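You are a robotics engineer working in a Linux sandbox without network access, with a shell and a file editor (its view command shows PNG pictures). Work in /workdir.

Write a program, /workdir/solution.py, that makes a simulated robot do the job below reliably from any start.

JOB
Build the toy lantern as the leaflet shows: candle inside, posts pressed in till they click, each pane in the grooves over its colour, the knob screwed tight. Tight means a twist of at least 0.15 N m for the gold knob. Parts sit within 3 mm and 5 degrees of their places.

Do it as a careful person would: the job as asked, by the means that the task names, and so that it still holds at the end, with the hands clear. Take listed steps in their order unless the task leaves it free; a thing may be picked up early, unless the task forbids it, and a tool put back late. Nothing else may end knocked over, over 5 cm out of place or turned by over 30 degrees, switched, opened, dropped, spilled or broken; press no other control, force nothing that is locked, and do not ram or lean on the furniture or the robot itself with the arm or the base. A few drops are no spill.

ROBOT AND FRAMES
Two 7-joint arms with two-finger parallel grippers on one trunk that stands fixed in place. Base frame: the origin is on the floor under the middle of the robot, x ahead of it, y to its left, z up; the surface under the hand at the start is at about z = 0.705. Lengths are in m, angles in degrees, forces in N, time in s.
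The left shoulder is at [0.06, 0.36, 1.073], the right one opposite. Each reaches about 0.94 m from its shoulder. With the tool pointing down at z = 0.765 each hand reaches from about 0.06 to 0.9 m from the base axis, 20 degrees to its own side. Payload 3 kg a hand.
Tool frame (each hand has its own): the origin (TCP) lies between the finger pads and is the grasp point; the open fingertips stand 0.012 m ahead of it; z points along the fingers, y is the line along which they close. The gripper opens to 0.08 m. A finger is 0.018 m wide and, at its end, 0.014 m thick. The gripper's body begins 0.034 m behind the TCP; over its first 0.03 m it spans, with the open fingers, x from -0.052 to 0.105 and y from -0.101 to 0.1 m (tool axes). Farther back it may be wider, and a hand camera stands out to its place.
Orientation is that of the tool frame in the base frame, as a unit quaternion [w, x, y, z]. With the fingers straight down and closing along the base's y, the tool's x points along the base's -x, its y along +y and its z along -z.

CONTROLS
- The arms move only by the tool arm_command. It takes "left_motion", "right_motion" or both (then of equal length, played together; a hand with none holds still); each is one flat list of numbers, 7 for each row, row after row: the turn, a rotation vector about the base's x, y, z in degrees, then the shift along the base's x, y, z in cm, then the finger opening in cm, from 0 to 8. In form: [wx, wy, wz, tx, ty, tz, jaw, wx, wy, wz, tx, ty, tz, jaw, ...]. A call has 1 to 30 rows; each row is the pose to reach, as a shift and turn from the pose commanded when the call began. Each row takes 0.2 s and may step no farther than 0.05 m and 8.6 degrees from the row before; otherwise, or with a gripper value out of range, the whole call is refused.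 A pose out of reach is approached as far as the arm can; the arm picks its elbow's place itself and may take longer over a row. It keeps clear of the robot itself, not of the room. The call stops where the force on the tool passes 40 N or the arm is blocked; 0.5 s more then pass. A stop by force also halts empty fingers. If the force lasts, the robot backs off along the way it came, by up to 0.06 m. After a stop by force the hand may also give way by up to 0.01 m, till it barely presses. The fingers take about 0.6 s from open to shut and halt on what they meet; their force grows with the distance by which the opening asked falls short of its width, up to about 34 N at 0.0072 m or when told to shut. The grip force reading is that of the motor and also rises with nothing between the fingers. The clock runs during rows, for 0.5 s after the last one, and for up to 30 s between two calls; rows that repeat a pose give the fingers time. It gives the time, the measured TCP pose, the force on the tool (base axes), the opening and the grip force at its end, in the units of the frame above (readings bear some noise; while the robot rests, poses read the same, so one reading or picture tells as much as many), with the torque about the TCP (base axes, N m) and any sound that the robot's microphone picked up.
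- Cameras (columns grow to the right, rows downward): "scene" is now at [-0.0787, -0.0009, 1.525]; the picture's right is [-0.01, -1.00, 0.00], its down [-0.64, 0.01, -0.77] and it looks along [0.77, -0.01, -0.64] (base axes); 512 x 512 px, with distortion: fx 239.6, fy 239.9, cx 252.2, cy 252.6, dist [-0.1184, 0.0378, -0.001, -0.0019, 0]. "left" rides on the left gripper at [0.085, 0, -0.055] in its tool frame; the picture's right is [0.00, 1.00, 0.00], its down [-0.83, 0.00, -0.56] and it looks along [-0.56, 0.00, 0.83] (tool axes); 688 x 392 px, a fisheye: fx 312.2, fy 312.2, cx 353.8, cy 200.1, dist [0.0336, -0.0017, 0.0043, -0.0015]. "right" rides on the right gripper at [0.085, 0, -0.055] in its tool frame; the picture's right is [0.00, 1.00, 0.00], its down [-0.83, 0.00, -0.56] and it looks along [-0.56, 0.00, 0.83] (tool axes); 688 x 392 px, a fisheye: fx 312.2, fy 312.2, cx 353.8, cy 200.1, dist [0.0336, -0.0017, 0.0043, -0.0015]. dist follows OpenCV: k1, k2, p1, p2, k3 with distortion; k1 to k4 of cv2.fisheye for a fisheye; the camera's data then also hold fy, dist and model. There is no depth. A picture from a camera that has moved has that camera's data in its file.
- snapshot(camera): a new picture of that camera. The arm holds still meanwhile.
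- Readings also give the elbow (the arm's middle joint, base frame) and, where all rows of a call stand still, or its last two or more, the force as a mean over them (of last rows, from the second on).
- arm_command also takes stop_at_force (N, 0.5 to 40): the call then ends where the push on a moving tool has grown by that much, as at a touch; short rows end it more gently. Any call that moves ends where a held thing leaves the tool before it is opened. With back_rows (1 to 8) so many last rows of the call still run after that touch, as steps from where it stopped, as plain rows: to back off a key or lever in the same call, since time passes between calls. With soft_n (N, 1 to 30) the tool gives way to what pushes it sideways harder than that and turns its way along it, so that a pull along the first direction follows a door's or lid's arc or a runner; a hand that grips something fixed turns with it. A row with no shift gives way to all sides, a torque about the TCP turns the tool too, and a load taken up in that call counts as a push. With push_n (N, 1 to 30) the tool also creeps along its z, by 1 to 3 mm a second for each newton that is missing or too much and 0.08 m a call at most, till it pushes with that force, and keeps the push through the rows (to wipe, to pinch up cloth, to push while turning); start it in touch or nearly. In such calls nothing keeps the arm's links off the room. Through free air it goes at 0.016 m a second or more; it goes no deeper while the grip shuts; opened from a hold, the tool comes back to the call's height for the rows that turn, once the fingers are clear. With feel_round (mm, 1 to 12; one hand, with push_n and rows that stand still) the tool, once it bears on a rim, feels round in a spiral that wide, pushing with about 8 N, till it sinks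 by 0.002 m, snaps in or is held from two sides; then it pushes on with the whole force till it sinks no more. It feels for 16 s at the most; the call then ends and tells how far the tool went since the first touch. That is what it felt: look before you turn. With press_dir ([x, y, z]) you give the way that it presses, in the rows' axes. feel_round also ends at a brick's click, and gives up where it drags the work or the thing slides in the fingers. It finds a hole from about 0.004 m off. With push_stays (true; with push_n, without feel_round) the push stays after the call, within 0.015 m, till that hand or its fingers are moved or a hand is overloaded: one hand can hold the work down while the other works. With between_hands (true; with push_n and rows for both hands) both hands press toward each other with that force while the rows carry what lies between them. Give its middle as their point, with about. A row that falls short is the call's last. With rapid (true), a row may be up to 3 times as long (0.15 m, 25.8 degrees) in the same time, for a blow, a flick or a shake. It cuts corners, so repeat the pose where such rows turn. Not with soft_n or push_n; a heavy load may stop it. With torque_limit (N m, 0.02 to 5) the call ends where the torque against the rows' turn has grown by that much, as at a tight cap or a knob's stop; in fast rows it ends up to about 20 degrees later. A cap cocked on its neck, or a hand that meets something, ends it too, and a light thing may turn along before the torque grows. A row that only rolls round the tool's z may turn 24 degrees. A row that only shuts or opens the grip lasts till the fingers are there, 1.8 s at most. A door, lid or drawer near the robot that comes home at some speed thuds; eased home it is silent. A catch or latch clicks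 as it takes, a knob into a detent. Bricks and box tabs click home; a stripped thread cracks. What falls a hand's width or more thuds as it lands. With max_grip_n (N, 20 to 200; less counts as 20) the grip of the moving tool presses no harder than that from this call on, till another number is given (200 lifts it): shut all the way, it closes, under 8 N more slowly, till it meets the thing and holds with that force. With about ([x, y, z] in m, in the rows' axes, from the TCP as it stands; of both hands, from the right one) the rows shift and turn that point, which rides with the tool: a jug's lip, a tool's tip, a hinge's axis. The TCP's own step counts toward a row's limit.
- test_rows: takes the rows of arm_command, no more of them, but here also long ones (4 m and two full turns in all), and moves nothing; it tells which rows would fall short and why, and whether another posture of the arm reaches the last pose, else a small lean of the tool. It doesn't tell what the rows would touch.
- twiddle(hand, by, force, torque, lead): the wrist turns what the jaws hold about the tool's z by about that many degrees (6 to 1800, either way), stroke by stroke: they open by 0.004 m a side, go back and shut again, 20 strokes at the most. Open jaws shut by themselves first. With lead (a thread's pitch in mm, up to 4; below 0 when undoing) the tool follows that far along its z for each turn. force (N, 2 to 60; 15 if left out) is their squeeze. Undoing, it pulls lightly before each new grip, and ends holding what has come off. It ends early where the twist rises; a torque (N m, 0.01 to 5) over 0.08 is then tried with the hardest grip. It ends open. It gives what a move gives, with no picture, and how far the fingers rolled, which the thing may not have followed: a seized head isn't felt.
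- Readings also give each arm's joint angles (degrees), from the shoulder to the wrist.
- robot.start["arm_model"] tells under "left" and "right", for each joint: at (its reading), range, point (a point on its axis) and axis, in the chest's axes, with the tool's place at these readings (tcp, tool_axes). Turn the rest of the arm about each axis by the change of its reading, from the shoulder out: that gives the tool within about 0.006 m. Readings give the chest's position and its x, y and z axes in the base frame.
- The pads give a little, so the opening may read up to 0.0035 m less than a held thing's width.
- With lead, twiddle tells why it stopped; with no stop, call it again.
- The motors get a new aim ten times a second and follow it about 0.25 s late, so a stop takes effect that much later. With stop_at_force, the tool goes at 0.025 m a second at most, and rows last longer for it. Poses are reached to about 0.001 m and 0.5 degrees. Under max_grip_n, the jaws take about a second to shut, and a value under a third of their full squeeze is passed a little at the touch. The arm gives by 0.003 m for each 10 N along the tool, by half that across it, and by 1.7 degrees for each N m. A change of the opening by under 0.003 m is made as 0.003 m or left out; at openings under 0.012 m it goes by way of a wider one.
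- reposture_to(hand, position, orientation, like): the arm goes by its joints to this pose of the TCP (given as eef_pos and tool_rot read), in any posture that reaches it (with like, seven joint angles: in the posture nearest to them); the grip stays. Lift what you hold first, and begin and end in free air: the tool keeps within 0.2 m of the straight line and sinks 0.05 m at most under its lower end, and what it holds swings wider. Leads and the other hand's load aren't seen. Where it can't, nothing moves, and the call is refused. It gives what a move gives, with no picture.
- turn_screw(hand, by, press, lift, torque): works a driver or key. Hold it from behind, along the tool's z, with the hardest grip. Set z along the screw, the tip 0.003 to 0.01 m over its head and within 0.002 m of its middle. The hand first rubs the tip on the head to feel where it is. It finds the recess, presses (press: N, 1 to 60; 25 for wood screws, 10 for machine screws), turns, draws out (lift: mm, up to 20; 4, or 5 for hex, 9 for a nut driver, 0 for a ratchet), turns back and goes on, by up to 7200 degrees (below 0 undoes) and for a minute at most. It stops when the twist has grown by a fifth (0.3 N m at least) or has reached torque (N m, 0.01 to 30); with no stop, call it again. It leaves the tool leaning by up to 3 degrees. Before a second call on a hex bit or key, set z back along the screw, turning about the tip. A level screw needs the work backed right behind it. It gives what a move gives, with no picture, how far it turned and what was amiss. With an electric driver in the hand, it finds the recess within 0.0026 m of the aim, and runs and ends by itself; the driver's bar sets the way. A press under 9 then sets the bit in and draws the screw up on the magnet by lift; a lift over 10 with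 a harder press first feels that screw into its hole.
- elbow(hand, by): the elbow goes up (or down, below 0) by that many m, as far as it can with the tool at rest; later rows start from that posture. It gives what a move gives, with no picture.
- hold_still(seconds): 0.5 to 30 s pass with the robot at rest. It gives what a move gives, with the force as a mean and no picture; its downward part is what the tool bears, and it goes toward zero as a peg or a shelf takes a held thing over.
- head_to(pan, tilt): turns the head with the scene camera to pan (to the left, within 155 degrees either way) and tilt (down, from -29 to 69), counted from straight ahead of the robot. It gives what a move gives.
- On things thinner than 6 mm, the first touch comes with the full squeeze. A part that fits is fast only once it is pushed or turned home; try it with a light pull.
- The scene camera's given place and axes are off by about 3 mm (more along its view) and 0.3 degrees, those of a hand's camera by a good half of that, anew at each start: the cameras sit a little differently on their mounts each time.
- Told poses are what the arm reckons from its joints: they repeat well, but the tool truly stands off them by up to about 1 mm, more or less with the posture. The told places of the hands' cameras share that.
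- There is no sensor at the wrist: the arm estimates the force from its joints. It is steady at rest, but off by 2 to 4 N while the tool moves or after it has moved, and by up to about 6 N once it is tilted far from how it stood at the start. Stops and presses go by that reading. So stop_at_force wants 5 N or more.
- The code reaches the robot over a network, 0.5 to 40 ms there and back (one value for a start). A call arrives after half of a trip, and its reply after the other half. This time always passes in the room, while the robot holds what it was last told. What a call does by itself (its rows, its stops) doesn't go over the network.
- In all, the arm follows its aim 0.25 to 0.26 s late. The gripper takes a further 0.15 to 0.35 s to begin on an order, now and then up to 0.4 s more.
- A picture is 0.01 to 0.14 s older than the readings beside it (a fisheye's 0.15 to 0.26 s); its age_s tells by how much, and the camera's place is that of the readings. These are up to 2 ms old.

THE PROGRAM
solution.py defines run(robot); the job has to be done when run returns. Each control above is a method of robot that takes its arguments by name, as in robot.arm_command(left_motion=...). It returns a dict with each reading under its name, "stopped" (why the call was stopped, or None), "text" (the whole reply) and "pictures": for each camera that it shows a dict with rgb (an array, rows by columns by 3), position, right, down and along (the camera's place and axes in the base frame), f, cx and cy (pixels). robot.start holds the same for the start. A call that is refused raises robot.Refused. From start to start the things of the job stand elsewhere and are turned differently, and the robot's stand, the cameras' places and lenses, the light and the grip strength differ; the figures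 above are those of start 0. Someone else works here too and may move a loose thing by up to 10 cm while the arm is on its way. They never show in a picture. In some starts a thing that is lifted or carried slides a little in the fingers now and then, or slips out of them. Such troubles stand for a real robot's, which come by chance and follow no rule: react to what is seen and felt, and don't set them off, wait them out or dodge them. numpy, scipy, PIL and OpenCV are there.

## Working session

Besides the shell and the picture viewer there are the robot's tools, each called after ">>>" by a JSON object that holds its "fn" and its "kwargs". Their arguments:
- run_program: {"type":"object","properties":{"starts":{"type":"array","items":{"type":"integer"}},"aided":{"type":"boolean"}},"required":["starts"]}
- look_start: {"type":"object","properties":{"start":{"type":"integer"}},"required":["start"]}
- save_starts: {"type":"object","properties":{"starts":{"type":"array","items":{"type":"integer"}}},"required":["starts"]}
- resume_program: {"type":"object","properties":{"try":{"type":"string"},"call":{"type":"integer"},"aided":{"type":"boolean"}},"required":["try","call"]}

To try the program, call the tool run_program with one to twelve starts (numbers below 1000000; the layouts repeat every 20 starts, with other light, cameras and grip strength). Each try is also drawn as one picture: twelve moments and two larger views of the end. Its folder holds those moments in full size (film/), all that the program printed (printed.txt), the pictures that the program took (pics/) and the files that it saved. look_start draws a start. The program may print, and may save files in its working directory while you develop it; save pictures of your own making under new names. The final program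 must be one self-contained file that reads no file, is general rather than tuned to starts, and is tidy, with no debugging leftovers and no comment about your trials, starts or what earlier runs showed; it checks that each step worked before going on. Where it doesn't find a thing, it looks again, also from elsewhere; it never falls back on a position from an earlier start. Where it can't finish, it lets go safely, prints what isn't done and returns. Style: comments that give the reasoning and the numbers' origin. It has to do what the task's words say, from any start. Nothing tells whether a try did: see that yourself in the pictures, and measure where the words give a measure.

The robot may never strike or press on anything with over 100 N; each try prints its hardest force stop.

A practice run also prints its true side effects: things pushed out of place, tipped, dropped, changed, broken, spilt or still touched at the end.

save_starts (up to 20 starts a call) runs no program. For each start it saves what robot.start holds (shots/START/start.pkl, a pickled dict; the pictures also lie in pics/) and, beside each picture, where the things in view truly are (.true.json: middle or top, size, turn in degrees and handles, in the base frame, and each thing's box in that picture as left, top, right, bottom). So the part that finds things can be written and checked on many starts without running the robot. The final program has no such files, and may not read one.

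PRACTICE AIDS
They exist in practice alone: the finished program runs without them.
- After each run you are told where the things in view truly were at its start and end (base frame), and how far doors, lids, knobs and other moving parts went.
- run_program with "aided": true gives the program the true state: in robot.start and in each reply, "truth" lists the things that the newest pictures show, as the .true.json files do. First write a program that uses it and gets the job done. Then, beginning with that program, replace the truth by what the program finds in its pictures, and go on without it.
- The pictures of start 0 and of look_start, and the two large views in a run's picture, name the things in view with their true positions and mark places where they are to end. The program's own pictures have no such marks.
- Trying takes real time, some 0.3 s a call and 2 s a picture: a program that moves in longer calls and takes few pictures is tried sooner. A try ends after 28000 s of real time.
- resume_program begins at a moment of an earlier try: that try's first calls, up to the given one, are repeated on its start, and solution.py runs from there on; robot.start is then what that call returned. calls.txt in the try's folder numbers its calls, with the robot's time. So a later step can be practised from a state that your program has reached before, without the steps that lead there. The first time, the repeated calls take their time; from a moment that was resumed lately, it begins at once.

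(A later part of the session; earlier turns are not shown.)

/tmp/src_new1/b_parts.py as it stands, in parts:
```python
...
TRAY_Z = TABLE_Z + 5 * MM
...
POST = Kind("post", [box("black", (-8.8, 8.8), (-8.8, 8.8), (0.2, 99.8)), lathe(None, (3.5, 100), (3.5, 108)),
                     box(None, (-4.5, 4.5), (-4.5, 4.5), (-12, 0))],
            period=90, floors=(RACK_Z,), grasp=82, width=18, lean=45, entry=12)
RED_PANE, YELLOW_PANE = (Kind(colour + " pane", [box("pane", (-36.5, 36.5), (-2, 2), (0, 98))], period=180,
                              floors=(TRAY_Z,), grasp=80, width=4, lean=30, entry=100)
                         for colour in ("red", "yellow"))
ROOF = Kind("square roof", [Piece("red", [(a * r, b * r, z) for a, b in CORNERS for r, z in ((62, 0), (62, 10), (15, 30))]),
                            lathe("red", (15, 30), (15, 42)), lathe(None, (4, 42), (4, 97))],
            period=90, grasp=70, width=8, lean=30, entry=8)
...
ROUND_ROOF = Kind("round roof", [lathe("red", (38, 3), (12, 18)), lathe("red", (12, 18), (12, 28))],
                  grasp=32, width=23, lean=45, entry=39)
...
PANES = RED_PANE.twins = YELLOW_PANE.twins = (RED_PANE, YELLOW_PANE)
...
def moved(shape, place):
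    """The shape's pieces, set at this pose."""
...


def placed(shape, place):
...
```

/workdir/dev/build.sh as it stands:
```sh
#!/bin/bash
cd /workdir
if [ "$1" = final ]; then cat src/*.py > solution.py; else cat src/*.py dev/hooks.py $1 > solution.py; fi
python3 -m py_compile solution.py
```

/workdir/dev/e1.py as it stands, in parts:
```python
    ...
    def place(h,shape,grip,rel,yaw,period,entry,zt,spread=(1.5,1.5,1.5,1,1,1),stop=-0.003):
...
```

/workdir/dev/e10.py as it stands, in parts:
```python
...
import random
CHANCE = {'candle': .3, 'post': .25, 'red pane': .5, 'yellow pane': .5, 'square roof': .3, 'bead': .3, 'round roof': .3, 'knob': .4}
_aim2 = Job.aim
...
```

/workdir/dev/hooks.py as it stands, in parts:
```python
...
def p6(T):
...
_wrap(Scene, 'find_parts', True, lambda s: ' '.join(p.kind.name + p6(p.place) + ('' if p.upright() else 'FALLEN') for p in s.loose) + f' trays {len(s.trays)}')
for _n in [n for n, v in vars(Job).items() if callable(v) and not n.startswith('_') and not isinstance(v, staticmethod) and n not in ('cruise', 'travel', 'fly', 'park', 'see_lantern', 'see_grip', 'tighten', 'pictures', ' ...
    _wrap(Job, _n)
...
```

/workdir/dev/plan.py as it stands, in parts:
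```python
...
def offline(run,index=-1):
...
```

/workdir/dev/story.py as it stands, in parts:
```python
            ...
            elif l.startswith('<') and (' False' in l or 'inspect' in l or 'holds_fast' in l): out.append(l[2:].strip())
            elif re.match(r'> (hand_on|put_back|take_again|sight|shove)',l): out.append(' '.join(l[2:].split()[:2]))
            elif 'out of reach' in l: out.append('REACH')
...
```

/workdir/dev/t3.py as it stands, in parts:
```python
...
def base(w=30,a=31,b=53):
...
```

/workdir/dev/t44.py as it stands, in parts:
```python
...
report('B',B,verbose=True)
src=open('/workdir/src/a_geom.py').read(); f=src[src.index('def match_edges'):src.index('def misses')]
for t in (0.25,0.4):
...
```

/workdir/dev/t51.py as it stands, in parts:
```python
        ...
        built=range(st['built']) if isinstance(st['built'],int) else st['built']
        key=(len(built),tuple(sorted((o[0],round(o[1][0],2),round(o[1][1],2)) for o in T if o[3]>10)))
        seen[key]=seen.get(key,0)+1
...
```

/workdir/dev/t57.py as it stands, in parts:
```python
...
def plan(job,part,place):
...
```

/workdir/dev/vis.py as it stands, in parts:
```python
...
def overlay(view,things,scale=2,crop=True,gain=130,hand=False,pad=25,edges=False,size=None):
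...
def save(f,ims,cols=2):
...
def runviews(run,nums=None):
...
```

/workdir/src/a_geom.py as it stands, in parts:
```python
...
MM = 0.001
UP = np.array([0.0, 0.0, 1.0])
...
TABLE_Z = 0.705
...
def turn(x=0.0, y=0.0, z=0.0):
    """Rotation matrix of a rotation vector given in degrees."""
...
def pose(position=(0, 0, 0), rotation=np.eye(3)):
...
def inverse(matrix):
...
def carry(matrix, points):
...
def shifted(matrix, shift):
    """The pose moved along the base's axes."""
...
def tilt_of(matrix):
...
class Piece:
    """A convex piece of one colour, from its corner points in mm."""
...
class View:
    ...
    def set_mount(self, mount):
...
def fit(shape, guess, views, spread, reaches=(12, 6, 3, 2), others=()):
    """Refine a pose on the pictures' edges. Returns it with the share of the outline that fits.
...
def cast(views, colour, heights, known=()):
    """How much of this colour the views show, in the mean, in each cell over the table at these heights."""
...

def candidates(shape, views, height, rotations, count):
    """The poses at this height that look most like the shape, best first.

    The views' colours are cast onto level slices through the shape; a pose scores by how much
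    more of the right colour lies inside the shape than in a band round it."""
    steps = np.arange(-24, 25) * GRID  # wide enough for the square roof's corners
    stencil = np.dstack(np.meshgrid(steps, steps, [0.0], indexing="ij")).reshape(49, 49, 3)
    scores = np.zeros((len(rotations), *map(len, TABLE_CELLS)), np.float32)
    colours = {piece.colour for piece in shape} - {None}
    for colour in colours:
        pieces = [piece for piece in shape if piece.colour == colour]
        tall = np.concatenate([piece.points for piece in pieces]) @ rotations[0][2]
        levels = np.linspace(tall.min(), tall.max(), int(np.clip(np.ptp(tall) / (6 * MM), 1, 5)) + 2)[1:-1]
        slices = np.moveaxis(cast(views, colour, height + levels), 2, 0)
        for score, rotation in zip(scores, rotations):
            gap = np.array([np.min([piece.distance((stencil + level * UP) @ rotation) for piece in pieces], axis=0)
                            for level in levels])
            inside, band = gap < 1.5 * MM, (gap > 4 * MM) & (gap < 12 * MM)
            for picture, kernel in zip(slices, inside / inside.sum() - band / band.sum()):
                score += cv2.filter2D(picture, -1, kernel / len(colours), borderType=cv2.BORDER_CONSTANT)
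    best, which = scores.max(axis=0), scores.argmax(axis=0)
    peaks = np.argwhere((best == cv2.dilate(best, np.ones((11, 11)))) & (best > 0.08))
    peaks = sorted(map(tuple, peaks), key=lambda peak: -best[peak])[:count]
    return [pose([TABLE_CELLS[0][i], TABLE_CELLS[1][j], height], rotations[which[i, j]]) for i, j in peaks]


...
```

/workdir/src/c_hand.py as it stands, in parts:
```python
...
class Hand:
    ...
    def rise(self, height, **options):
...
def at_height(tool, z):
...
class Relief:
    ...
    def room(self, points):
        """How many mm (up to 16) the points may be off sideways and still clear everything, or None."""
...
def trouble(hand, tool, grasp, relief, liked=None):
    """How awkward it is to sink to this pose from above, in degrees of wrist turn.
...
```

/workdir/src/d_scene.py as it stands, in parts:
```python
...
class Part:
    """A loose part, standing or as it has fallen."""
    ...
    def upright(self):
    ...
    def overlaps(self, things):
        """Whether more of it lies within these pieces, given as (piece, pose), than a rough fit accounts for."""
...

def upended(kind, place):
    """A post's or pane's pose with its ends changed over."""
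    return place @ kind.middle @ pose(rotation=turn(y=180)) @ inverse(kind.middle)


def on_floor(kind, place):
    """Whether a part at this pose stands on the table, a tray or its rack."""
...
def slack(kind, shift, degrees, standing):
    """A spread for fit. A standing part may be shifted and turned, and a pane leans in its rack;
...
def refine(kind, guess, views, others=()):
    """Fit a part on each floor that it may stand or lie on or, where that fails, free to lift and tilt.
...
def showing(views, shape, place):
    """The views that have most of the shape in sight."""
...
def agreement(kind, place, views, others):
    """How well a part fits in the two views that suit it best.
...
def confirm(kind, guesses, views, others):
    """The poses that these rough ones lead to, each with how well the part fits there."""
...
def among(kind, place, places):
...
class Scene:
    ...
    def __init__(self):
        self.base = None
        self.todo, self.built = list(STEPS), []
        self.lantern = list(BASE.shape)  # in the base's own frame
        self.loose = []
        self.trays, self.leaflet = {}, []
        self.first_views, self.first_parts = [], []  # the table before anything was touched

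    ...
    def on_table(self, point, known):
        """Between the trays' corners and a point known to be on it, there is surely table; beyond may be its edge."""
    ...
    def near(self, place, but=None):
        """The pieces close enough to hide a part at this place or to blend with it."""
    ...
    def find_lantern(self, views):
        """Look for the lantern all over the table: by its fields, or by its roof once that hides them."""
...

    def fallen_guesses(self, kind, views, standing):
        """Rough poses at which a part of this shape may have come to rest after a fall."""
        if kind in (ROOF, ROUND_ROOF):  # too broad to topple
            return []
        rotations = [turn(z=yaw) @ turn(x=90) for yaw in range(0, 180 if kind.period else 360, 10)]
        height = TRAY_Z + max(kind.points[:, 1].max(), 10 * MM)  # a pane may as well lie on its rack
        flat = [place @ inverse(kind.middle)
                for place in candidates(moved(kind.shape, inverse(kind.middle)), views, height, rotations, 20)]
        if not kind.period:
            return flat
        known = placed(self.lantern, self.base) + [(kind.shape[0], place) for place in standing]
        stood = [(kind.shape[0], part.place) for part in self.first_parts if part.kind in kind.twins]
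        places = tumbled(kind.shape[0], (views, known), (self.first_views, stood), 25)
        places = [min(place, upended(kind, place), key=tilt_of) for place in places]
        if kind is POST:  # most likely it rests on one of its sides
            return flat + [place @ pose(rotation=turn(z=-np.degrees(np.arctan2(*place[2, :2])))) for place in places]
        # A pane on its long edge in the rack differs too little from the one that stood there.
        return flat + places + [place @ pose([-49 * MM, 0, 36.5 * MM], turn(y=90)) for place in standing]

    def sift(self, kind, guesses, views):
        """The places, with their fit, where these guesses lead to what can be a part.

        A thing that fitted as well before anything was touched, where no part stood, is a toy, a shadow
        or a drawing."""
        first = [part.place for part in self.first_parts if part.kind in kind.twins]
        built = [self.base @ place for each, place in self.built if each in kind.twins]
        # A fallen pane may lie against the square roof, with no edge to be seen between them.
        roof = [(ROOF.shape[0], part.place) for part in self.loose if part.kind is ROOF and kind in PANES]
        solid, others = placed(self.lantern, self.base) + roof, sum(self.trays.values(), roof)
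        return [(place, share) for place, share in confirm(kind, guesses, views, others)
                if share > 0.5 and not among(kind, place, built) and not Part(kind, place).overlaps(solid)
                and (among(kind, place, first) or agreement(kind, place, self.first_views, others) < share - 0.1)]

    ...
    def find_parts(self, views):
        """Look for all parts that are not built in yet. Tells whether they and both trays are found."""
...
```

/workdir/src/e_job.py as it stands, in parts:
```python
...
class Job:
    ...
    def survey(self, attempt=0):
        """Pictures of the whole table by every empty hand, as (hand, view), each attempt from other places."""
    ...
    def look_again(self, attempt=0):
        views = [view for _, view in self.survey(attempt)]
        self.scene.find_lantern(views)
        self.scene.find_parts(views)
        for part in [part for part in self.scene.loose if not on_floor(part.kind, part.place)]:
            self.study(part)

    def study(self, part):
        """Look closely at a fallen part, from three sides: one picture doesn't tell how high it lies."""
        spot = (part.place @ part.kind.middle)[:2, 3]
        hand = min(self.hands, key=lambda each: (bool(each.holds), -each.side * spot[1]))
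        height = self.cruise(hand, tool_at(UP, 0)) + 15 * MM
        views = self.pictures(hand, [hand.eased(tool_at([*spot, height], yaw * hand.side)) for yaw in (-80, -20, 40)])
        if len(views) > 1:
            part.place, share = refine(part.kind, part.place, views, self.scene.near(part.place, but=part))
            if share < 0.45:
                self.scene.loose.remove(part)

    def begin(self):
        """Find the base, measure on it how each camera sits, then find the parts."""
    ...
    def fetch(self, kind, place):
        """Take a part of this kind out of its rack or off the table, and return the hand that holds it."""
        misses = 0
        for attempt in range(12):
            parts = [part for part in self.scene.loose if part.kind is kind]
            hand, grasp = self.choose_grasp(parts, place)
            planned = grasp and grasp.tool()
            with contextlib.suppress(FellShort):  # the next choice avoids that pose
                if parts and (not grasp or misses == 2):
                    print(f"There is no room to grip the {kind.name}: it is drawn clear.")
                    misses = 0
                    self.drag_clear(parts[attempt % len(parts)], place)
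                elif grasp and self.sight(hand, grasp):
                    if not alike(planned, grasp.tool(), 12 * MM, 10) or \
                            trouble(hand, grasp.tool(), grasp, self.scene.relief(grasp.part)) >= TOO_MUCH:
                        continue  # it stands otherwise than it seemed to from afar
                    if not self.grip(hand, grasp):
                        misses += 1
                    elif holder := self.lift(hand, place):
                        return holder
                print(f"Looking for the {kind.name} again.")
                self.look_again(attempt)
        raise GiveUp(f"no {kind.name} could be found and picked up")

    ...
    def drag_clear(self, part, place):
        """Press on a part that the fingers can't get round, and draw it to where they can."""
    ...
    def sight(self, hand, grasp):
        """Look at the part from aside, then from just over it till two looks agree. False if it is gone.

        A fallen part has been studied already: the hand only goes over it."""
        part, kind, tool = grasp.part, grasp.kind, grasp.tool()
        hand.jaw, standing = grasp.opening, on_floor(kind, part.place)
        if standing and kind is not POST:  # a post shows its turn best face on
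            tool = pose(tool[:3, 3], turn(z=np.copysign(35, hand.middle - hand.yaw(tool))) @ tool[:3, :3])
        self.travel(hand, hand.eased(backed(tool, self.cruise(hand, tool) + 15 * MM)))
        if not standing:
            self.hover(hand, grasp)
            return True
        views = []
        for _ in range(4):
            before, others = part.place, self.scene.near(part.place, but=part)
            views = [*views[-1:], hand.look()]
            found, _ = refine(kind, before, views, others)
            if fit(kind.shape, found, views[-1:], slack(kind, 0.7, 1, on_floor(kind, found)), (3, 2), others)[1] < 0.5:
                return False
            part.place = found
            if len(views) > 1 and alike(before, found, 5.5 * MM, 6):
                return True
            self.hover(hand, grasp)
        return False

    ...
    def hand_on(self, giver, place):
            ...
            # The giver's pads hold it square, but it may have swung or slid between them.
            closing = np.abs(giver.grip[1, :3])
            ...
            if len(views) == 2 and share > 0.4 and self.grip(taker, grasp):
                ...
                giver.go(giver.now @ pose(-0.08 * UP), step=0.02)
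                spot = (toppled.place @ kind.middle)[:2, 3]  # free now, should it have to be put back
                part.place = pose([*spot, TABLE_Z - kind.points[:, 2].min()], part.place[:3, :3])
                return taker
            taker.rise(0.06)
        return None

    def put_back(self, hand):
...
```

```bash
cd /workdir; python3 - <<'E'
def sub(f,a,b):
    s=open(f).read(); assert s.count(a)==1,(f,a,s.count(a)); open(f,'w').write(s.replace(a,b))
d,e,c='src/d_scene.py','src/e_job.py','src/c_hand.py'
sub(e,'''                spot = (toppled.place @ kind.middle)[:2, 3]  # free now, should it have to be put back
                part.place = pose([*spot, TABLE_Z - kind.points[:, 2].min()], part.place[:3, :3])
                return taker
            taker.rise(0.06)
        return None
''','''                part.place = self.spare_place(taker)
                return taker
            taker.rise(0.06)
        return None

    def spare_place(self, hand):
        """A clear place near the lantern, where this hand can set its part down should it have to."""
        scene, part, relief = self.scene, hand.holds.part, self.scene.relief()
        over = at_height(pose(scene.base[:3, 3], part.place[:3, :3]), TRAY_Z + 2 * MM - part.kind.points[:, 2].min())
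        places = [shifted(over, radius * turn(z=yaw)[:, 0]) for radius in (0.16, 0.22) for yaw in range(0, 360, 15)]
        return min(places, key=lambda each: (not scene.on_table(each[:3, 3], scene.base[:3, 3]),
                                             relief.room(carry(each, part.kind.points)) != 16,
                                             trouble(hand, each @ inverse(hand.grip), hand.holds, relief)))
''')
E
python3 dev/crop.py /tmp/c.png 052_start540:0.599,-0.233,0.723 052_start546:0.68,-0.316,0.728 028_start306:0.55,-0.2,0.71; for s in 540 546; do awk '/> build_in/{n++} {a[n]=a[n] "\n" $0} END{print a[n]}' runs/052_start$s/log.txt | grep -E '^(> (sight|drag|grip|fetch|hand_on)|< (sight|grip|find_parts)|   (refine|NOREACH))|DROP' | sed -E 's/ (square roof|bead|round roof|knob)\[.*//' | cut -c1-260 | head -34; done
```

```text
> fetch red pane 
> sight right red pane
   refine red pane [73] [562.1 -160.1 709.5 -0.0 1.6 89.9] d [-0.5 -1.7 -0.7 -0.3 0.0 -0.5] 0.99
   refine red pane [73, 74] [562.0 -160.0 709.5 -0.0 1.8 90.0] d [0.0 0.2 -0.1 0.1 0.0 0.1] 0.98
< sight True 
> grip right red pane
< grip True 
DROP red pane at row 2 of 4
< find_parts False yellow pane[501.1 -159.9 710.5 0.0 2.1 90.0] yellow pane[622.1 -158.9 710.3 0.0 -3.7 90.5]
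> fetch red pane 
< find_parts False yellow pane[622.1 -158.8 710.3 0.0 -3.6 90.2] yellow pane[501.8 -159.7 710.5 0.0 1.6 89.5]
< find_parts True red pane[801.5 139.7 710.0 0.1 0.8 81.8] yellow pane[624.3 -157.1 710.7 0.4 -4.7 90.6] yellow pane[500.0 -159.0 710.0 0.0 3.0 89.8]
> drag_clear red pane 
> sight left red pane
   refine red pane [99] [799.3 139.1 710.0 0.5 3.9 81.7] d [-0.9 2.1 0.0 3.2 -0.0 -0.2] 0.66
   refine red pane [99, 100] [799.5 141.1 711.3 4.2 29.0 81.4] d [2.0 0.2 1.2 25.3 -0.0 -0.3] 0.53
   refine red pane [100, 101] [800.3 142.4 709.6 4.4 30.6 80.6] d [1.4 -1.4 -1.2 1.5 0.0 -1.0] 0.66
< sight True 
< find_parts True red pane[761.5 -619.8 722.7 23.9 -0.2 96.7]FALLEN yellow pane[502.7 -159.8 710.2 -0.0 1.1 90.0] yellow pane[621.6 -159.4 710.5 -0.0 -3.3 89.9]
> sight right red pane
   refine red pane [110] [768.8 -615.0 706.9 -0.0 0.0 90.3] d [-2.8 -16.4 7.0 0.4 -5.9 -24.0] 0.39
< sight False 
< find_parts False yellow pane[502.0 -159.9 710.4 0.0 1.6 89.4] yellow pane[622.2 -158.7 710.3 0.0 -3.5 90.0]
< find_parts True red pane[764.7 -624.3 720.7 21.2 -0.5 102.0]FALLEN yellow pane[625.1 -158.3 710.4 0.5 -5.1 91.5] yellow pane[500.6 -160.1 709.9 0.0 2.8 89.8]
> sight right red pane
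   refine red pane [127] [767.9 -614.2 706.9 -0.0 0.0 90.1] d [3.7 -16.5 3.8 0.7 -11.2 -21.5] 0.40
< sight False 
< find_parts True red pane[761.9 -618.8 722.4 24.0 -0.5 94.4]FALLEN yellow pane[503.0 -160.7 710.2 -0.0 1.2 90.4] yellow pane[621.5 -159.5 710.5 -0.0 -3.0 89.8]
> sight right red pane
   refine red pane [136] [773.1 -615.7 707.0 -0.0 0.0 90.2] d [-4.1 -15.5 10.7 0.7 -3.8 -24.0] 0.37
< sight False 
< find_parts False yellow pane[622.3 -158.7 710.1 0.0 -3.6 90.1] yellow pane[501.6 -159.7 710.4 0.0 1.8 89.6]
< find_parts True red pane[764.3 -625.3 720.6 21.3 0.1 101.9]FALLEN yellow pane[500.9 -160.3 709.9 0.0 2.6 89.8] yellow pane[626.4 -158.1 710.8 0.6 -5.9 91.7]
> sight right red pane
> fetch yellow pane 
> sight right yellow pane
   refine yellow pane [75] [502.1 -159.3 709.6 -0.0 2.8 89.5] d [0.7 -0.7 -0.4 -0.3 0.0 -0.6] 0.99
   refine yellow pane [75, 76] [501.9 -159.5 710.2 -0.0 2.8 89.5] d [-0.3 0.3 0.6 -0.1 0.0 -0.0] 0.96
< sight True 
> grip right yellow pane
< grip True 
DROP yellow pane at row 3 of 4
< find_parts True yellow pane[546.3 -201.9 737.0 -0.0 15.1 68.8]FALLEN
> fetch yellow pane 
> drag_clear yellow pane 
> sight right yellow pane
   refine yellow pane [85] [545.5 -201.0 735.0 -0.5 13.4 68.6] d [0.8 -2.1 -0.6 -1.7 -0.2 0.2] 0.98
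   refine yellow pane [85, 86] [545.8 -200.8 736.2 -0.3 14.1 68.5] d [0.2 1.2 -0.1 0.7 -0.1 -0.1] 0.93
< sight True 
< find_parts True yellow pane[558.9 -209.3 734.2 -0.2 13.4 68.3]FALLEN
> sight right yellow pane
   refine yellow pane [95] [557.1 -207.1 729.6 1.1 10.6 67.4] d [1.8 -4.8 -1.5 -2.1 -0.5 2.3] 0.95
   refine yellow pane [95, 96] [557.5 -207.6 730.0 1.0 9.8 67.1] d [-0.4 0.4 0.5 -0.8 -0.3 0.2] 0.86
< sight True 
> sight right yellow pane
   refine yellow pane [97] [554.8 -203.1 724.1 2.2 8.3 66.2] d [3.4 -6.3 -3.2 -0.9 -0.6 1.7] 0.91
   refine yellow pane [97, 98] [557.6 -208.7 732.1 -0.0 11.3 68.0] d [-4.2 8.5 3.5 1.9 1.2 -3.2] 0.69
   refine yellow pane [98, 99] [558.6 -206.1 732.4 2.2 10.7 65.5] d [2.7 0.5 -0.1 0.4 -2.1 2.3] 0.68
< sight True 
> grip right yellow pane
< grip True 
> hand_on right 
< find_parts False
> fetch yellow pane 
< find_parts False yellow pane[637.9 -342.1 726.2 -173.6 -10.9 3.4]FALLEN
> drag_clear yellow pane 
> sight right yellow pane
   refine yellow pane [116] [638.1 -341.1 726.0 -174.1 -10.1 3.2] d [0.2 0.3 1.1 -0.7 0.2 -0.2] 0.76
```

View /tmp/c.png

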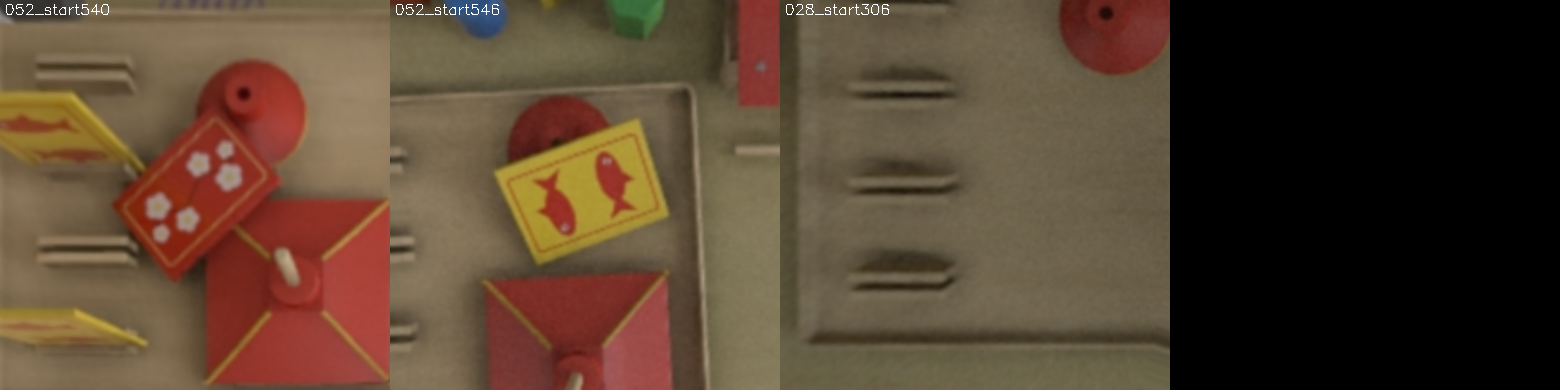

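```bash
cd /workdir; python3 - <<'E'
def sub(f,a,b):
    s=open(f).read(); assert s.count(a)==1,(f,a,s.count(a)); open(f,'w').write(s.replace(a,b))
a,d,e,c='src/a_geom.py','src/d_scene.py','src/e_job.py','src/c_hand.py'
sub(a,"def candidates(shape, views, height, rotations, count):","def candidates(shape, views, height, rotations, count, known=()):")
sub(a,"cast(views, colour, height + levels), 2, 0)","cast(views, colour, height + levels, known), 2, 0)")
sub(d,'''    def fallen_guesses(''','''    def backdrop(self, kind):
        """The pieces that a fallen part of this kind may lie against, with no edge to be seen between them."""
        roofs = [part for part in self.first_parts if part.kind in (ROOF, ROUND_ROOF) and kind in PANES]
        return [(piece, part.place) for part in roofs for piece in part.kind.shape]

    def fallen_guesses(''')
sub(d,'''        flat = [place @ inverse(kind.middle)
                for place in candidates(moved(kind.shape, inverse(kind.middle)), views, height, rotations, 20)]
        if not kind.period:
            return flat
        known = placed(self.lantern, self.base) + [(kind.shape[0], place) for place in standing]
''','''        known = placed(self.lantern, self.base) + self.backdrop(kind) + [(kind.shape[0], place) for place in standing]
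        flat = [place @ inverse(kind.middle) for place in
                candidates(moved(kind.shape, inverse(kind.middle)), views, height, rotations, 20, known * (kind in PANES))]
        if not kind.period:
            return flat
''')
sub(d,'''        built = [self.base @ place for each, place in self.built if each in kind.twins]
        # A fallen pane may lie against the square roof, with no edge to be seen between them.
        roof = [(ROOF.shape[0], part.place) for part in self.loose if part.kind is ROOF and kind in PANES]
        solid, others = placed(self.lantern, self.base) + roof, sum(self.trays.values(), roof)
        return [(place, share) for place, share in confirm(kind, guesses, views, others)
                if share > 0.5 and not among(kind, place, built) and''','''        ruled_out = [self.base @ place for each, place in self.built if each in kind.twins] + \\
                    [part.place for part in self.disproved if part.kind in kind.twins]
        solid = placed(self.lantern, self.base) + self.backdrop(kind)
        others = sum(self.trays.values(), self.backdrop(kind))
        return [(place, share) for place, share in confirm(kind, guesses, views, others)
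                if share > 0.5 and not among(kind, place, ruled_out) and''')
sub(d,'''        self.loose = []
        self.trays''','''        self.loose = []
        self.disproved = []  # what seemed to be a part from afar, but not from nearby
        self.trays''')
E
sed -i "s/key=(len(built)/if os.environ.get('PANES') and not any('pane' in o[0] and o[3]>10 for o in T): continue\n        key=(len(built)/" dev/t51.py
(PANES=1 python3 dev/t51.py 052_start540 052_start546 052_start542 028_start306 > /tmp/o1 2>&1 & PANES=1 timeout 560 python3 dev/t51.py 046_start535 027 031_start243 > /tmp/o2 2>&1; wait); cat /tmp/o1 /tmp/o2
```

```text
Still running in the background as job /tmp/bash_jobs.1000/416fe059c5f6 (pid 17192).
```

```bash
cat /tmp/o1 /tmp/o2
```

```text
052_start546 v100-107 built 8 33s MISSED round lantern roof [0.671, -0.296, 0.724] tilt 0
052_start546 v107-115 built 8 34s MISSED round lantern roof [0.671, -0.296, 0.724] tilt 0
052_start546 v118-125 built 8 39s MISSED yellow picture pane [0.68, -0.316, 0.728] tilt 90 | MISSED round lantern roof [0.711, -0.299, 0.724] tilt 0
052_start546 v125-133 built 8 40s MISSED yellow picture pane [0.68, -0.316, 0.728] tilt 90 | MISSED round lantern roof [0.711, -0.299, 0.724] tilt 0
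028_start306 v70-78 built 7 40s MISSED yellow picture pane [0.618, -0.026, 0.778] tilt 0
fallen found, false, missed [12  0  7]
046_start535 v100-108 built 8 34s MISSED yellow picture pane [0.458, -0.353, 0.725] tilt 90
027_start228 v91-99 built 7 37s MISSED yellow picture pane [0.567, -0.067, 0.778] tilt 0
```

```bash
cd /workdir; cat > /tmp/a.py <<'E'
exec(open('/workdir/dev/plan.py').read())
ims=[]
for run,ns,c,yaws in (('052_start546',range(118,126),(.68,-.316,.728),(20,110)),('046_start535',range(100,108),(.458,-.353,.725),(0,90))):
    V=list(runviews(run,ns).values()); job=offline(run); s=job.scene; s.first_parts=offline(run,0).scene.loose
    print([(p.kind.name,p6(p.place)[:3]) for p in s.first_parts if 'roof' in p.kind.name])
    trays=sum(s.trays.values(),[])
    for others in (trays,trays+s.backdrop(RED_PANE)):
        R=[r for yaw in yaws for r in confirm(RED_PANE,[pose(c,turn(z=yaw)@turn(x=90))@inverse(RED_PANE.middle)],V,others)]
        P,sh=max(R,key=lambda r:r[1]); print(run,p6(P@RED_PANE.middle)[:3],round(tilt_of(P)),round(P[2,1],2),round(sh,2),Part(RED_PANE,P).overlaps(s.backdrop(RED_PANE)))
    for v in showing(V,RED_PANE.shape,P)[:2]: ims.append(overlay(v,[(RED_PANE.shape,P)],size=330,pad=25))
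save('/tmp/c.png',ims,4)
E
python3 /tmp/a.py
```

```text
[('square roof', array([ 534.62, -302.45,  710.14])), ('round roof', array([ 670.56, -294.82,  709.69]))]
052_start546 [ 685.71 -318.73  712.  ] 90 1.0 0.55 True
052_start546 [ 689.77 -319.78  712.  ] 90 1.0 0.48 True
[('square roof', array([ 434.93, -452.54,  710.09])), ('round roof', array([ 570.66, -444.85,  709.87]))]
046_start535 [ 451.46 -359.7   766.09] 54 0.8 0.25 False
046_start535 [ 447.82 -367.77  734.05] 95 1.0 0.39 False
```

View /tmp/c.png

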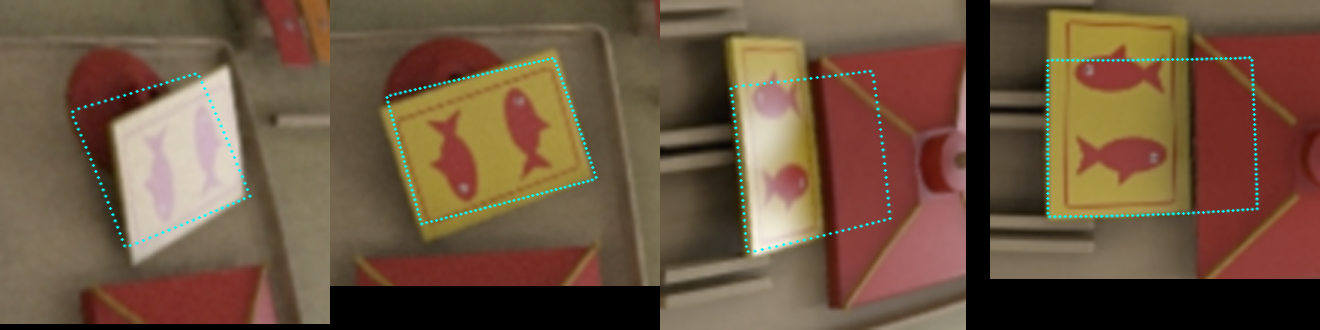

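```bash
cd /workdir; python3 - <<'E'
def sub(f,a,b):
    s=open(f).read(); assert s.count(a)==1,(f,a,s.count(a)); open(f,'w').write(s.replace(a,b))
a,d,e,c='src/a_geom.py','src/d_scene.py','src/e_job.py','src/c_hand.py'
sub(d,'''    def backdrop(self, kind):
        """The pieces that a fallen part of this kind may lie against, with no edge to be seen between them."""
        roofs = [part for part in self.first_parts if part.kind in (ROOF, ROUND_ROOF) and kind in PANES]
        return [(piece, part.place) for part in roofs for piece in part.kind.shape]
''','''    def backdrop(self, kind, roofs=(ROOF, ROUND_ROOF)):
        """The roofs' pieces: a fallen pane may lie against them, with no edge to be seen between."""
        return [(piece, part.place) for part in self.loose if part.kind in roofs and kind in PANES
                for piece in part.kind.shape]
''')
sub(d,"solid = placed(self.lantern, self.base) + self.backdrop(kind)\n","solid = placed(self.lantern, self.base) + self.backdrop(kind, [ROOF])  # the round one is easily pushed aside\n")
sub(e,'''        self.scene.find_lantern(views)
        self.scene.find_parts(views)
        for part in [part for part in self.scene.loose if not on_floor(part.kind, part.place)]:
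            self.study(part)
''','''        scene.find_lantern(views)
        if attempt % 4 == 0:  # a close look can err too
            scene.disproved.clear()
        scene.find_parts(views)
        for part in [part for part in scene.loose if not on_floor(part.kind, part.place)]:
            if not self.study(part):
                scene.loose.remove(part)
                scene.disproved.append(part)
''')
sub(e,'''        views = [view for _, view in self.survey(attempt)]
        scene.find''','''        """Find the lantern and the loose parts anew."""
        scene, views = self.scene, [view for _, view in self.survey(attempt)]
        scene.find''')
sub(e,'''        """Look closely at a fallen part, from three sides: one picture doesn't tell how high it lies."""''','''        """Look closely at a fallen part, from three sides: one picture doesn't tell how high it lies.

        Tells whether it is there."""''')
sub(e,'''        if len(views) > 1:
            part.place, share = refine(part.kind, part.place, views, self.scene.near(part.place, but=part))
            if share < 0.45:
                self.scene.loose.remove(part)
''','''        place, share = refine(part.kind, part.place, views, self.scene.near(part.place, but=part))
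        if len(views) > 1 and share > 0.45:
            part.place = place
        return share > 0.45
''')
sub(e,'''            if fit(kind.shape, found, views[-1:], slack(kind, 0.7, 1, on_floor(kind, found)), (3, 2), others)[1] < 0.5:
                return False
''','''            standing = on_floor(kind, found)
            _, share = fit(kind.shape, found, views[-1:], slack(kind, 0.7, 1, standing), (3, 2), others)
            if share < (0.5 if standing else 0.7):  # a fit that was free to tilt finds something anywhere
                return False
''')
sub(e,'''                if parts and (not grasp or misses == 2):
                    print(f"There is no room to grip the {kind.name}: it is drawn clear.")
                    misses = 0
                    self.drag_clear(parts[attempt % len(parts)], place)
''','''                movable = [part for part in parts if not (part.upright() and kind in (POST, *PANES))]  # not in a rack
                if movable and (not grasp or misses >= 2):
                    print(f"There is no room to grip the {kind.name}: it is drawn clear.")
                    misses = 0
                    self.drag_clear(movable[attempt % len(movable)], place)
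''')
E
cat > /tmp/a.py <<'E'
exec(open('/workdir/dev/plan.py').read())
for run,ns,c in (('052_start546',range(118,126),(.68,-.316,.728)),('046_start535',range(100,108),(.458,-.353,.725)),('046_start535',range(108,116),(.458,-.353,.725))):
    V=list(runviews(run,ns).values()); job=offline(run); s=job.scene; s.first_parts=offline(run,0).scene.loose
    views=[json.loads(l) for l in open(f'runs/{run}/views.txt')]; M={v[1]:v[3] for v in views}
    s.first_views=list(runviews(run,range(1,9)).values()); [v.set_mount(np.array(M[views[i][1]])) for i,v in enumerate(s.first_views)]
    others=sum(s.trays.values(),s.backdrop(RED_PANE))
    G=[g for g in s.fallen_guesses(RED_PANE,V,[]) if np.linalg.norm((g@RED_PANE.middle)[:3,3]-c)<.04]
    for g in G:
        for P,sh in confirm(RED_PANE,[g],V,others): print(run,p6(g@RED_PANE.middle)[:3].round(),g[2,1:3].round(2),'->',p6(P@RED_PANE.middle)[:3].round(),P[2,1:3].round(2),round(sh,2),Part(RED_PANE,P).overlaps(s.backdrop(RED_PANE,[ROOF])),round(agreement(RED_PANE,P,s.first_views,others),2))
E
python3 /tmp/a.py
```

```text
052_start546 [ 712. -308.  720.] [1. 0.] -> [ 711. -318.  707.] [1. 0.] 0.31 False 0.0
046_start535 [ 460. -356.  720.] [1. 0.] -> [ 460. -354.  712.] [1. 0.] 0.21 False 0.0
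046_start535 [ 456. -356.  753.] [-0.56  0.82] -> [ 455. -358.  793.] [-0.64  0.77] 0.28 False 0.0
046_start535 [ 464. -364.  737.] [-0.68  0.02] -> [ 460. -354.  712.] [1. 0.] 0.21 False 0.0
046_start535 [ 448. -340.  737.] [-0.49  0.83] -> [ 448. -340.  737.] [-0.49  0.83] 0.02 False 0.05
046_start535 [ 448. -364.  737.] [0.68 0.18] -> [ 452. -350.  766.] [0.72 0.1 ] 0.16 False 0.05
046_start535 [ 480. -356.  753.] [0.03 0.97] -> [ 480. -359.  782.] [0.19 0.98] 0.24 False 0.24
046_start535 [ 440. -348.  753.] [-0.46  0.79] -> [ 442. -344.  778.] [-0.36  0.71] 0.22 False 0.06
046_start535 [ 456. -340.  761.] [-0.02  1.  ] -> [ 451. -344.  773.] [-0.21  0.97] 0.34 False 0.14
046_start535 [ 464. -372.  753.] [0.24 0.46] -> [ 457. -374.  707.] [1. 0.] 0.3 True 0.05
046_start535 [ 464. -348.  737.] [-0.58  0.12] -> [ 458. -348.  707.] [1. 0.] 0.05 False 0.0
046_start535 [ 460. -356.  720.] [1. 0.] -> [ 459. -354.  725.] [ 0.93 -0.01] 0.71 False 0.09
046_start535 [ 448. -364.  753.] [-0.29  0.48] -> [ 456. -376.  712.] [1. 0.] 0.33 True 0.0
046_start535 [ 464. -356.  745.] [-0.56  0.82] -> [ 464. -356.  745.] [-0.56  0.82] 0.07 False 0.0
046_start535 [ 432. -348.  753.] [-0.3   0.95] -> [ 431. -346.  756.] [-0.26  0.92] 0.2 False 0.0
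046_start535 [ 448. -356.  737.] [-0.6   0.68] -> [ 448. -356.  737.] [-0.6   0.68] 0.0 False 0.04
046_start535 [ 432. -364.  745.] [0.42 0.56] -> [ 427. -375.  753.] [0.49 0.29] 0.3 False 0.0
046_start535 [ 456. -356.  721.] [-0.91  0.03] -> [ 459. -353.  725.] [-0.93 -0.  ] 0.73 False 0.08
046_start535 [ 472. -356.  721.] [-0.86  0.47] -> [ 470. -365.  720.] [-0.93  0.37] 0.6 False 0.0
046_start535 [ 448. -340.  737.] [-0.49  0.83] -> [ 448. -340.  737.] [-0.49  0.83] 0.13 False 0.05
046_start535 [ 464. -372.  753.] [0.26 0.74] -> [ 479. -371.  740.] [0.71 0.34] 0.35 False 0.24
046_start535 [ 464. -340.  729.] [-0.89  0.42] -> [ 470. -365.  721.] [-0.93  0.37] 0.56 False 0.0
046_start535 [ 456. -372.  737.] [-0.29  0.86] -> [ 456. -372.  737.] [-0.29  0.86] 0.29 False 0.0
046_start535 [ 440. -332.  753.] [-0.41  0.89] -> [ 440. -332.  753.] [-0.41  0.89] 0.11 False 0.03
```

```bash
cd /workdir; python3 - <<'E'
def sub(f,a,b):
    s=open(f).read(); assert s.count(a)==1,(f,a,s.count(a)); open(f,'w').write(s.replace(a,b))
a,d,e,c='src/a_geom.py','src/d_scene.py','src/e_job.py','src/c_hand.py'
sub(d,'''        # A pane on its long edge in the rack differs too little from the one that stood there.
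        return flat + places +''','''        propped = [shifted(turned(kind, place, turn(x=20 * a, z=20 * b)), 5 * MM * UP)  # one edge on a rack or roof
                   for place in flat[:5] for a, b in ((1, 0), (-1, 0), (0, 1), (0, -1))]
        # A pane on its long edge in the rack differs too little from the one that stood there.
        return flat + propped + places +''')
sub(d,'''def upended(kind, place):
    """A post's or pane's pose with its ends changed over."""
    return place @ kind.middle @ pose(rotation=turn(y=180)) @ inverse(kind.middle)
''','''def turned(kind, place, rotation):
    """The pose of a part turned about its own middle and axes."""
    return place @ kind.middle @ pose(rotation=rotation) @ inverse(kind.middle)


def upended(kind, place):
    """A post's or pane's pose with its ends changed over."""
    return turned(kind, place, turn(y=180))
''')
E
python3 /tmp/a.py | awk '$(NF-2)>0.45 || /546/'
```

```text
052_start546 [ 712. -308.  720.] [1. 0.] -> [ 711. -318.  707.] [1. 0.] 0.31 False 0.0
052_start546 [ 712. -308.  725.] [ 0.94 -0.34] -> [ 708. -315.  712.] [1. 0.] 0.31 False 0.0
052_start546 [ 712. -308.  725.] [0.94 0.34] -> [ 708. -315.  712.] [1. 0.] 0.31 False 0.0
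052_start546 [ 712. -308.  725.] [0.94 0.  ] -> [ 708. -314.  712.] [1. 0.] 0.32 False 0.0
052_start546 [ 712. -308.  725.] [0.94 0.  ] -> [ 708. -315.  712.] [1. 0.] 0.31 False 0.0
046_start535 [ 460. -356.  725.] [ 0.94 -0.34] -> [ 459. -354.  725.] [ 0.93 -0.02] 0.72 False 0.08
046_start535 [ 460. -356.  725.] [0.94 0.  ] -> [ 459. -354.  725.] [ 0.93 -0.01] 0.72 False 0.09
046_start535 [ 460. -356.  720.] [1. 0.] -> [ 459. -354.  725.] [ 0.93 -0.01] 0.71 False 0.09
046_start535 [ 460. -356.  725.] [ 0.94 -0.34] -> [ 459. -354.  725.] [ 0.93 -0.03] 0.7 False 0.09
046_start535 [ 460. -356.  725.] [0.94 0.34] -> [ 459. -354.  725.] [0.93 0.  ] 0.73 False 0.08
046_start535 [ 460. -356.  725.] [0.94 0.  ] -> [ 459. -354.  725.] [ 0.93 -0.01] 0.73 False 0.09
046_start535 [ 460. -356.  725.] [0.94 0.  ] -> [ 459. -354.  725.] [ 0.93 -0.02] 0.72 False 0.1
046_start535 [ 456. -356.  721.] [-0.91  0.03] -> [ 459. -353.  725.] [-0.93 -0.  ] 0.73 False 0.08
046_start535 [ 472. -356.  721.] [-0.86  0.47] -> [ 470. -365.  720.] [-0.93  0.37] 0.6 False 0.0
046_start535 [ 464. -340.  729.] [-0.89  0.42] -> [ 470. -365.  721.] [-0.93  0.37] 0.56 False 0.0
```

```bash
cd /workdir; python3 - <<'E'
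def sub(f,a,b):
    s=open(f).read(); assert s.count(a)==1,(f,a,s.count(a)); open(f,'w').write(s.replace(a,b))
a,d,e,c='src/a_geom.py','src/d_scene.py','src/e_job.py','src/c_hand.py'
sub(d,'''        flat = [place @ inverse(kind.middle) for place in
                candidates(moved(kind.shape, inverse(kind.middle)), views, height, rotations, 20, known * (kind in PANES))]
''','''        # A red pane stands out with the red things left out of the pictures, a yellow one by its yellow.
        shape = moved(kind.shape, inverse(kind.middle))
        ways = [(shape, known), ([Piece("yellow", shape[0].points / MM)], ())] if kind in PANES else [(shape, ())]
        found = [candidates(each, views, height, rotations, 20 // len(ways), but) for each, but in ways]
        flat = [place @ inverse(kind.middle) for place in sum(found, [])]
''')
sub(d,'''        propped = [shifted(turned(kind, place, turn(x=20 * a, z=20 * b)), 5 * MM * UP)  # one edge on a rack or roof
                   for place in flat[:5] for a, b in ((1, 0), (-1, 0), (0, 1), (0, -1))]
''','''        propped = [shifted(place, 5 * MM * UP) @ pose(rotation=turn(x=20 * a, z=20 * b)) @ inverse(kind.middle)
                   for each in found for place in each[:3] for a, b in ((1, 0), (-1, 0), (0, 1), (0, -1))]  # on a rack or roof
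''')
sub(d,'''def turned(kind, place, rotation):
    """The pose of a part turned about its own middle and axes."""
    return place @ kind.middle @ pose(rotation=rotation) @ inverse(kind.middle)


def upended(kind, place):
    """A post's or pane's pose with its ends changed over."""
    return turned(kind, place, turn(y=180))
''','''def upended(kind, place):
    """A post's or pane's pose with its ends changed over."""
    return place @ kind.middle @ pose(rotation=turn(y=180)) @ inverse(kind.middle)
''')
E
python3 /tmp/a.py | awk '$(NF-2)>0.65 || /546/'
```

```text
052_start546 [ 712. -308.  720.] [1. 0.] -> [ 711. -318.  707.] [1. 0.] 0.31 False 0.0
052_start546 [ 684. -296.  720.] [1. 0.] -> [ 695. -303.  712.] [1. 0.] 0.35 False 0.0
052_start546 [ 684. -296.  725.] [ 0.94 -0.34] -> [ 695. -303.  712.] [1. 0.] 0.35 False 0.0
052_start546 [ 684. -296.  725.] [0.94 0.34] -> [ 695. -303.  712.] [1. 0.] 0.35 False 0.0
052_start546 [ 684. -296.  725.] [0.94 0.  ] -> [ 695. -303.  712.] [1. 0.] 0.35 False 0.0
052_start546 [ 684. -296.  725.] [0.94 0.  ] -> [ 695. -303.  712.] [1. 0.] 0.35 False 0.0
046_start535 [ 460. -356.  725.] [ 0.94 -0.34] -> [ 459. -354.  725.] [ 0.93 -0.02] 0.72 False 0.08
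046_start535 [ 460. -356.  725.] [0.94 0.  ] -> [ 459. -354.  725.] [ 0.93 -0.01] 0.72 False 0.09
046_start535 [ 460. -352.  725.] [ 0.94 -0.34] -> [ 459. -354.  726.] [ 0.93 -0.05] 0.72 False 0.1
046_start535 [ 460. -356.  720.] [1. 0.] -> [ 459. -354.  725.] [ 0.93 -0.01] 0.71 False 0.09
046_start535 [ 460. -348.  720.] [1. 0.] -> [ 459. -354.  725.] [ 0.93 -0.01] 0.7 False 0.08
046_start535 [ 460. -356.  725.] [ 0.94 -0.34] -> [ 459. -354.  725.] [ 0.93 -0.03] 0.7 False 0.09
046_start535 [ 460. -356.  725.] [0.94 0.34] -> [ 459. -354.  725.] [0.93 0.  ] 0.73 False 0.08
046_start535 [ 460. -356.  725.] [0.94 0.  ] -> [ 459. -354.  725.] [ 0.93 -0.01] 0.73 False 0.09
046_start535 [ 460. -356.  725.] [0.94 0.  ] -> [ 459. -354.  725.] [ 0.93 -0.02] 0.72 False 0.1
046_start535 [ 460. -348.  725.] [ 0.94 -0.34] -> [ 459. -354.  725.] [ 0.93 -0.03] 0.67 False 0.11
046_start535 [ 460. -348.  725.] [0.94 0.34] -> [ 459. -353.  724.] [0.92 0.01] 0.73 False 0.08
046_start535 [ 460. -348.  725.] [0.94 0.  ] -> [ 459. -354.  725.] [ 0.93 -0.01] 0.73 False 0.09
046_start535 [ 460. -348.  725.] [0.94 0.  ] -> [ 459. -354.  725.] [ 0.93 -0.01] 0.72 False 0.1
046_start535 [ 456. -356.  721.] [-0.91  0.03] -> [ 459. -353.  725.] [-0.93 -0.  ] 0.73 False 0.08
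```

```bash
cd /workdir; sed -i "s/for run,ns,c in .*/for run,ns,c in (('052_start546',range(126,134),(.68,-.316,.728)),('052_start546',range(134,142),(.68,-.316,.728)),('052_start546',range(142,150),(.68,-.316,.728))):/" /tmp/a.py; python3 /tmp/a.py | awk '$(NF-2)>0.4'
```

```text
052_start546 [ 684. -316.  720.] [1. 0.] -> [ 688. -317.  712.] [1. 0.] 0.56 False 0.0
052_start546 [ 684. -316.  725.] [ 0.94 -0.34] -> [ 688. -317.  712.] [1. 0.] 0.56 False 0.0
052_start546 [ 684. -316.  725.] [0.94 0.34] -> [ 688. -317.  712.] [1. 0.] 0.56 False 0.0
052_start546 [ 684. -316.  725.] [0.94 0.  ] -> [ 688. -317.  712.] [1. 0.] 0.56 False 0.0
052_start546 [ 684. -316.  725.] [0.94 0.  ] -> [ 688. -317.  712.] [1. 0.] 0.56 False 0.0
052_start546 [ 680. -316.  720.] [1. 0.] -> [ 681. -317.  728.] [ 0.92 -0.03] 0.71 False 0.0
052_start546 [ 708. -308.  725.] [ 0.94 -0.34] -> [ 707. -314.  712.] [1. 0.] 0.54 False 0.0
052_start546 [ 708. -308.  725.] [0.94 0.  ] -> [ 707. -314.  712.] [1. 0.] 0.54 False 0.0
052_start546 [ 680. -316.  725.] [ 0.94 -0.34] -> [ 680. -317.  729.] [ 0.93 -0.06] 0.7 False 0.0
052_start546 [ 680. -316.  725.] [0.94 0.34] -> [ 681. -316.  727.] [0.92 0.01] 0.71 False 0.0
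052_start546 [ 680. -316.  725.] [0.94 0.  ] -> [ 681. -316.  727.] [ 0.91 -0.01] 0.71 False 0.0
052_start546 [ 680. -316.  725.] [0.94 0.  ] -> [ 681. -317.  728.] [ 0.94 -0.03] 0.71 False 0.0
```

```bash
cd /workdir
sed -i "s/'post': .25, 'red pane': .5, 'yellow pane': .5/'post': .5, 'red pane': .6, 'yellow pane': .6/" dev/e10.py
sed -i "s/(hand_on|put_back|take_again|sight|shove)/(hand_on|put_back|take_again|sight|shove|drag_clear)/" dev/story.py
sed -i "s/'look_again', 'start_thread')/'look_again', 'start_thread', 'hover', 'spare_place')/" dev/hooks.py
dev/build.sh dev/e10.py
```

```text
(no output)
```

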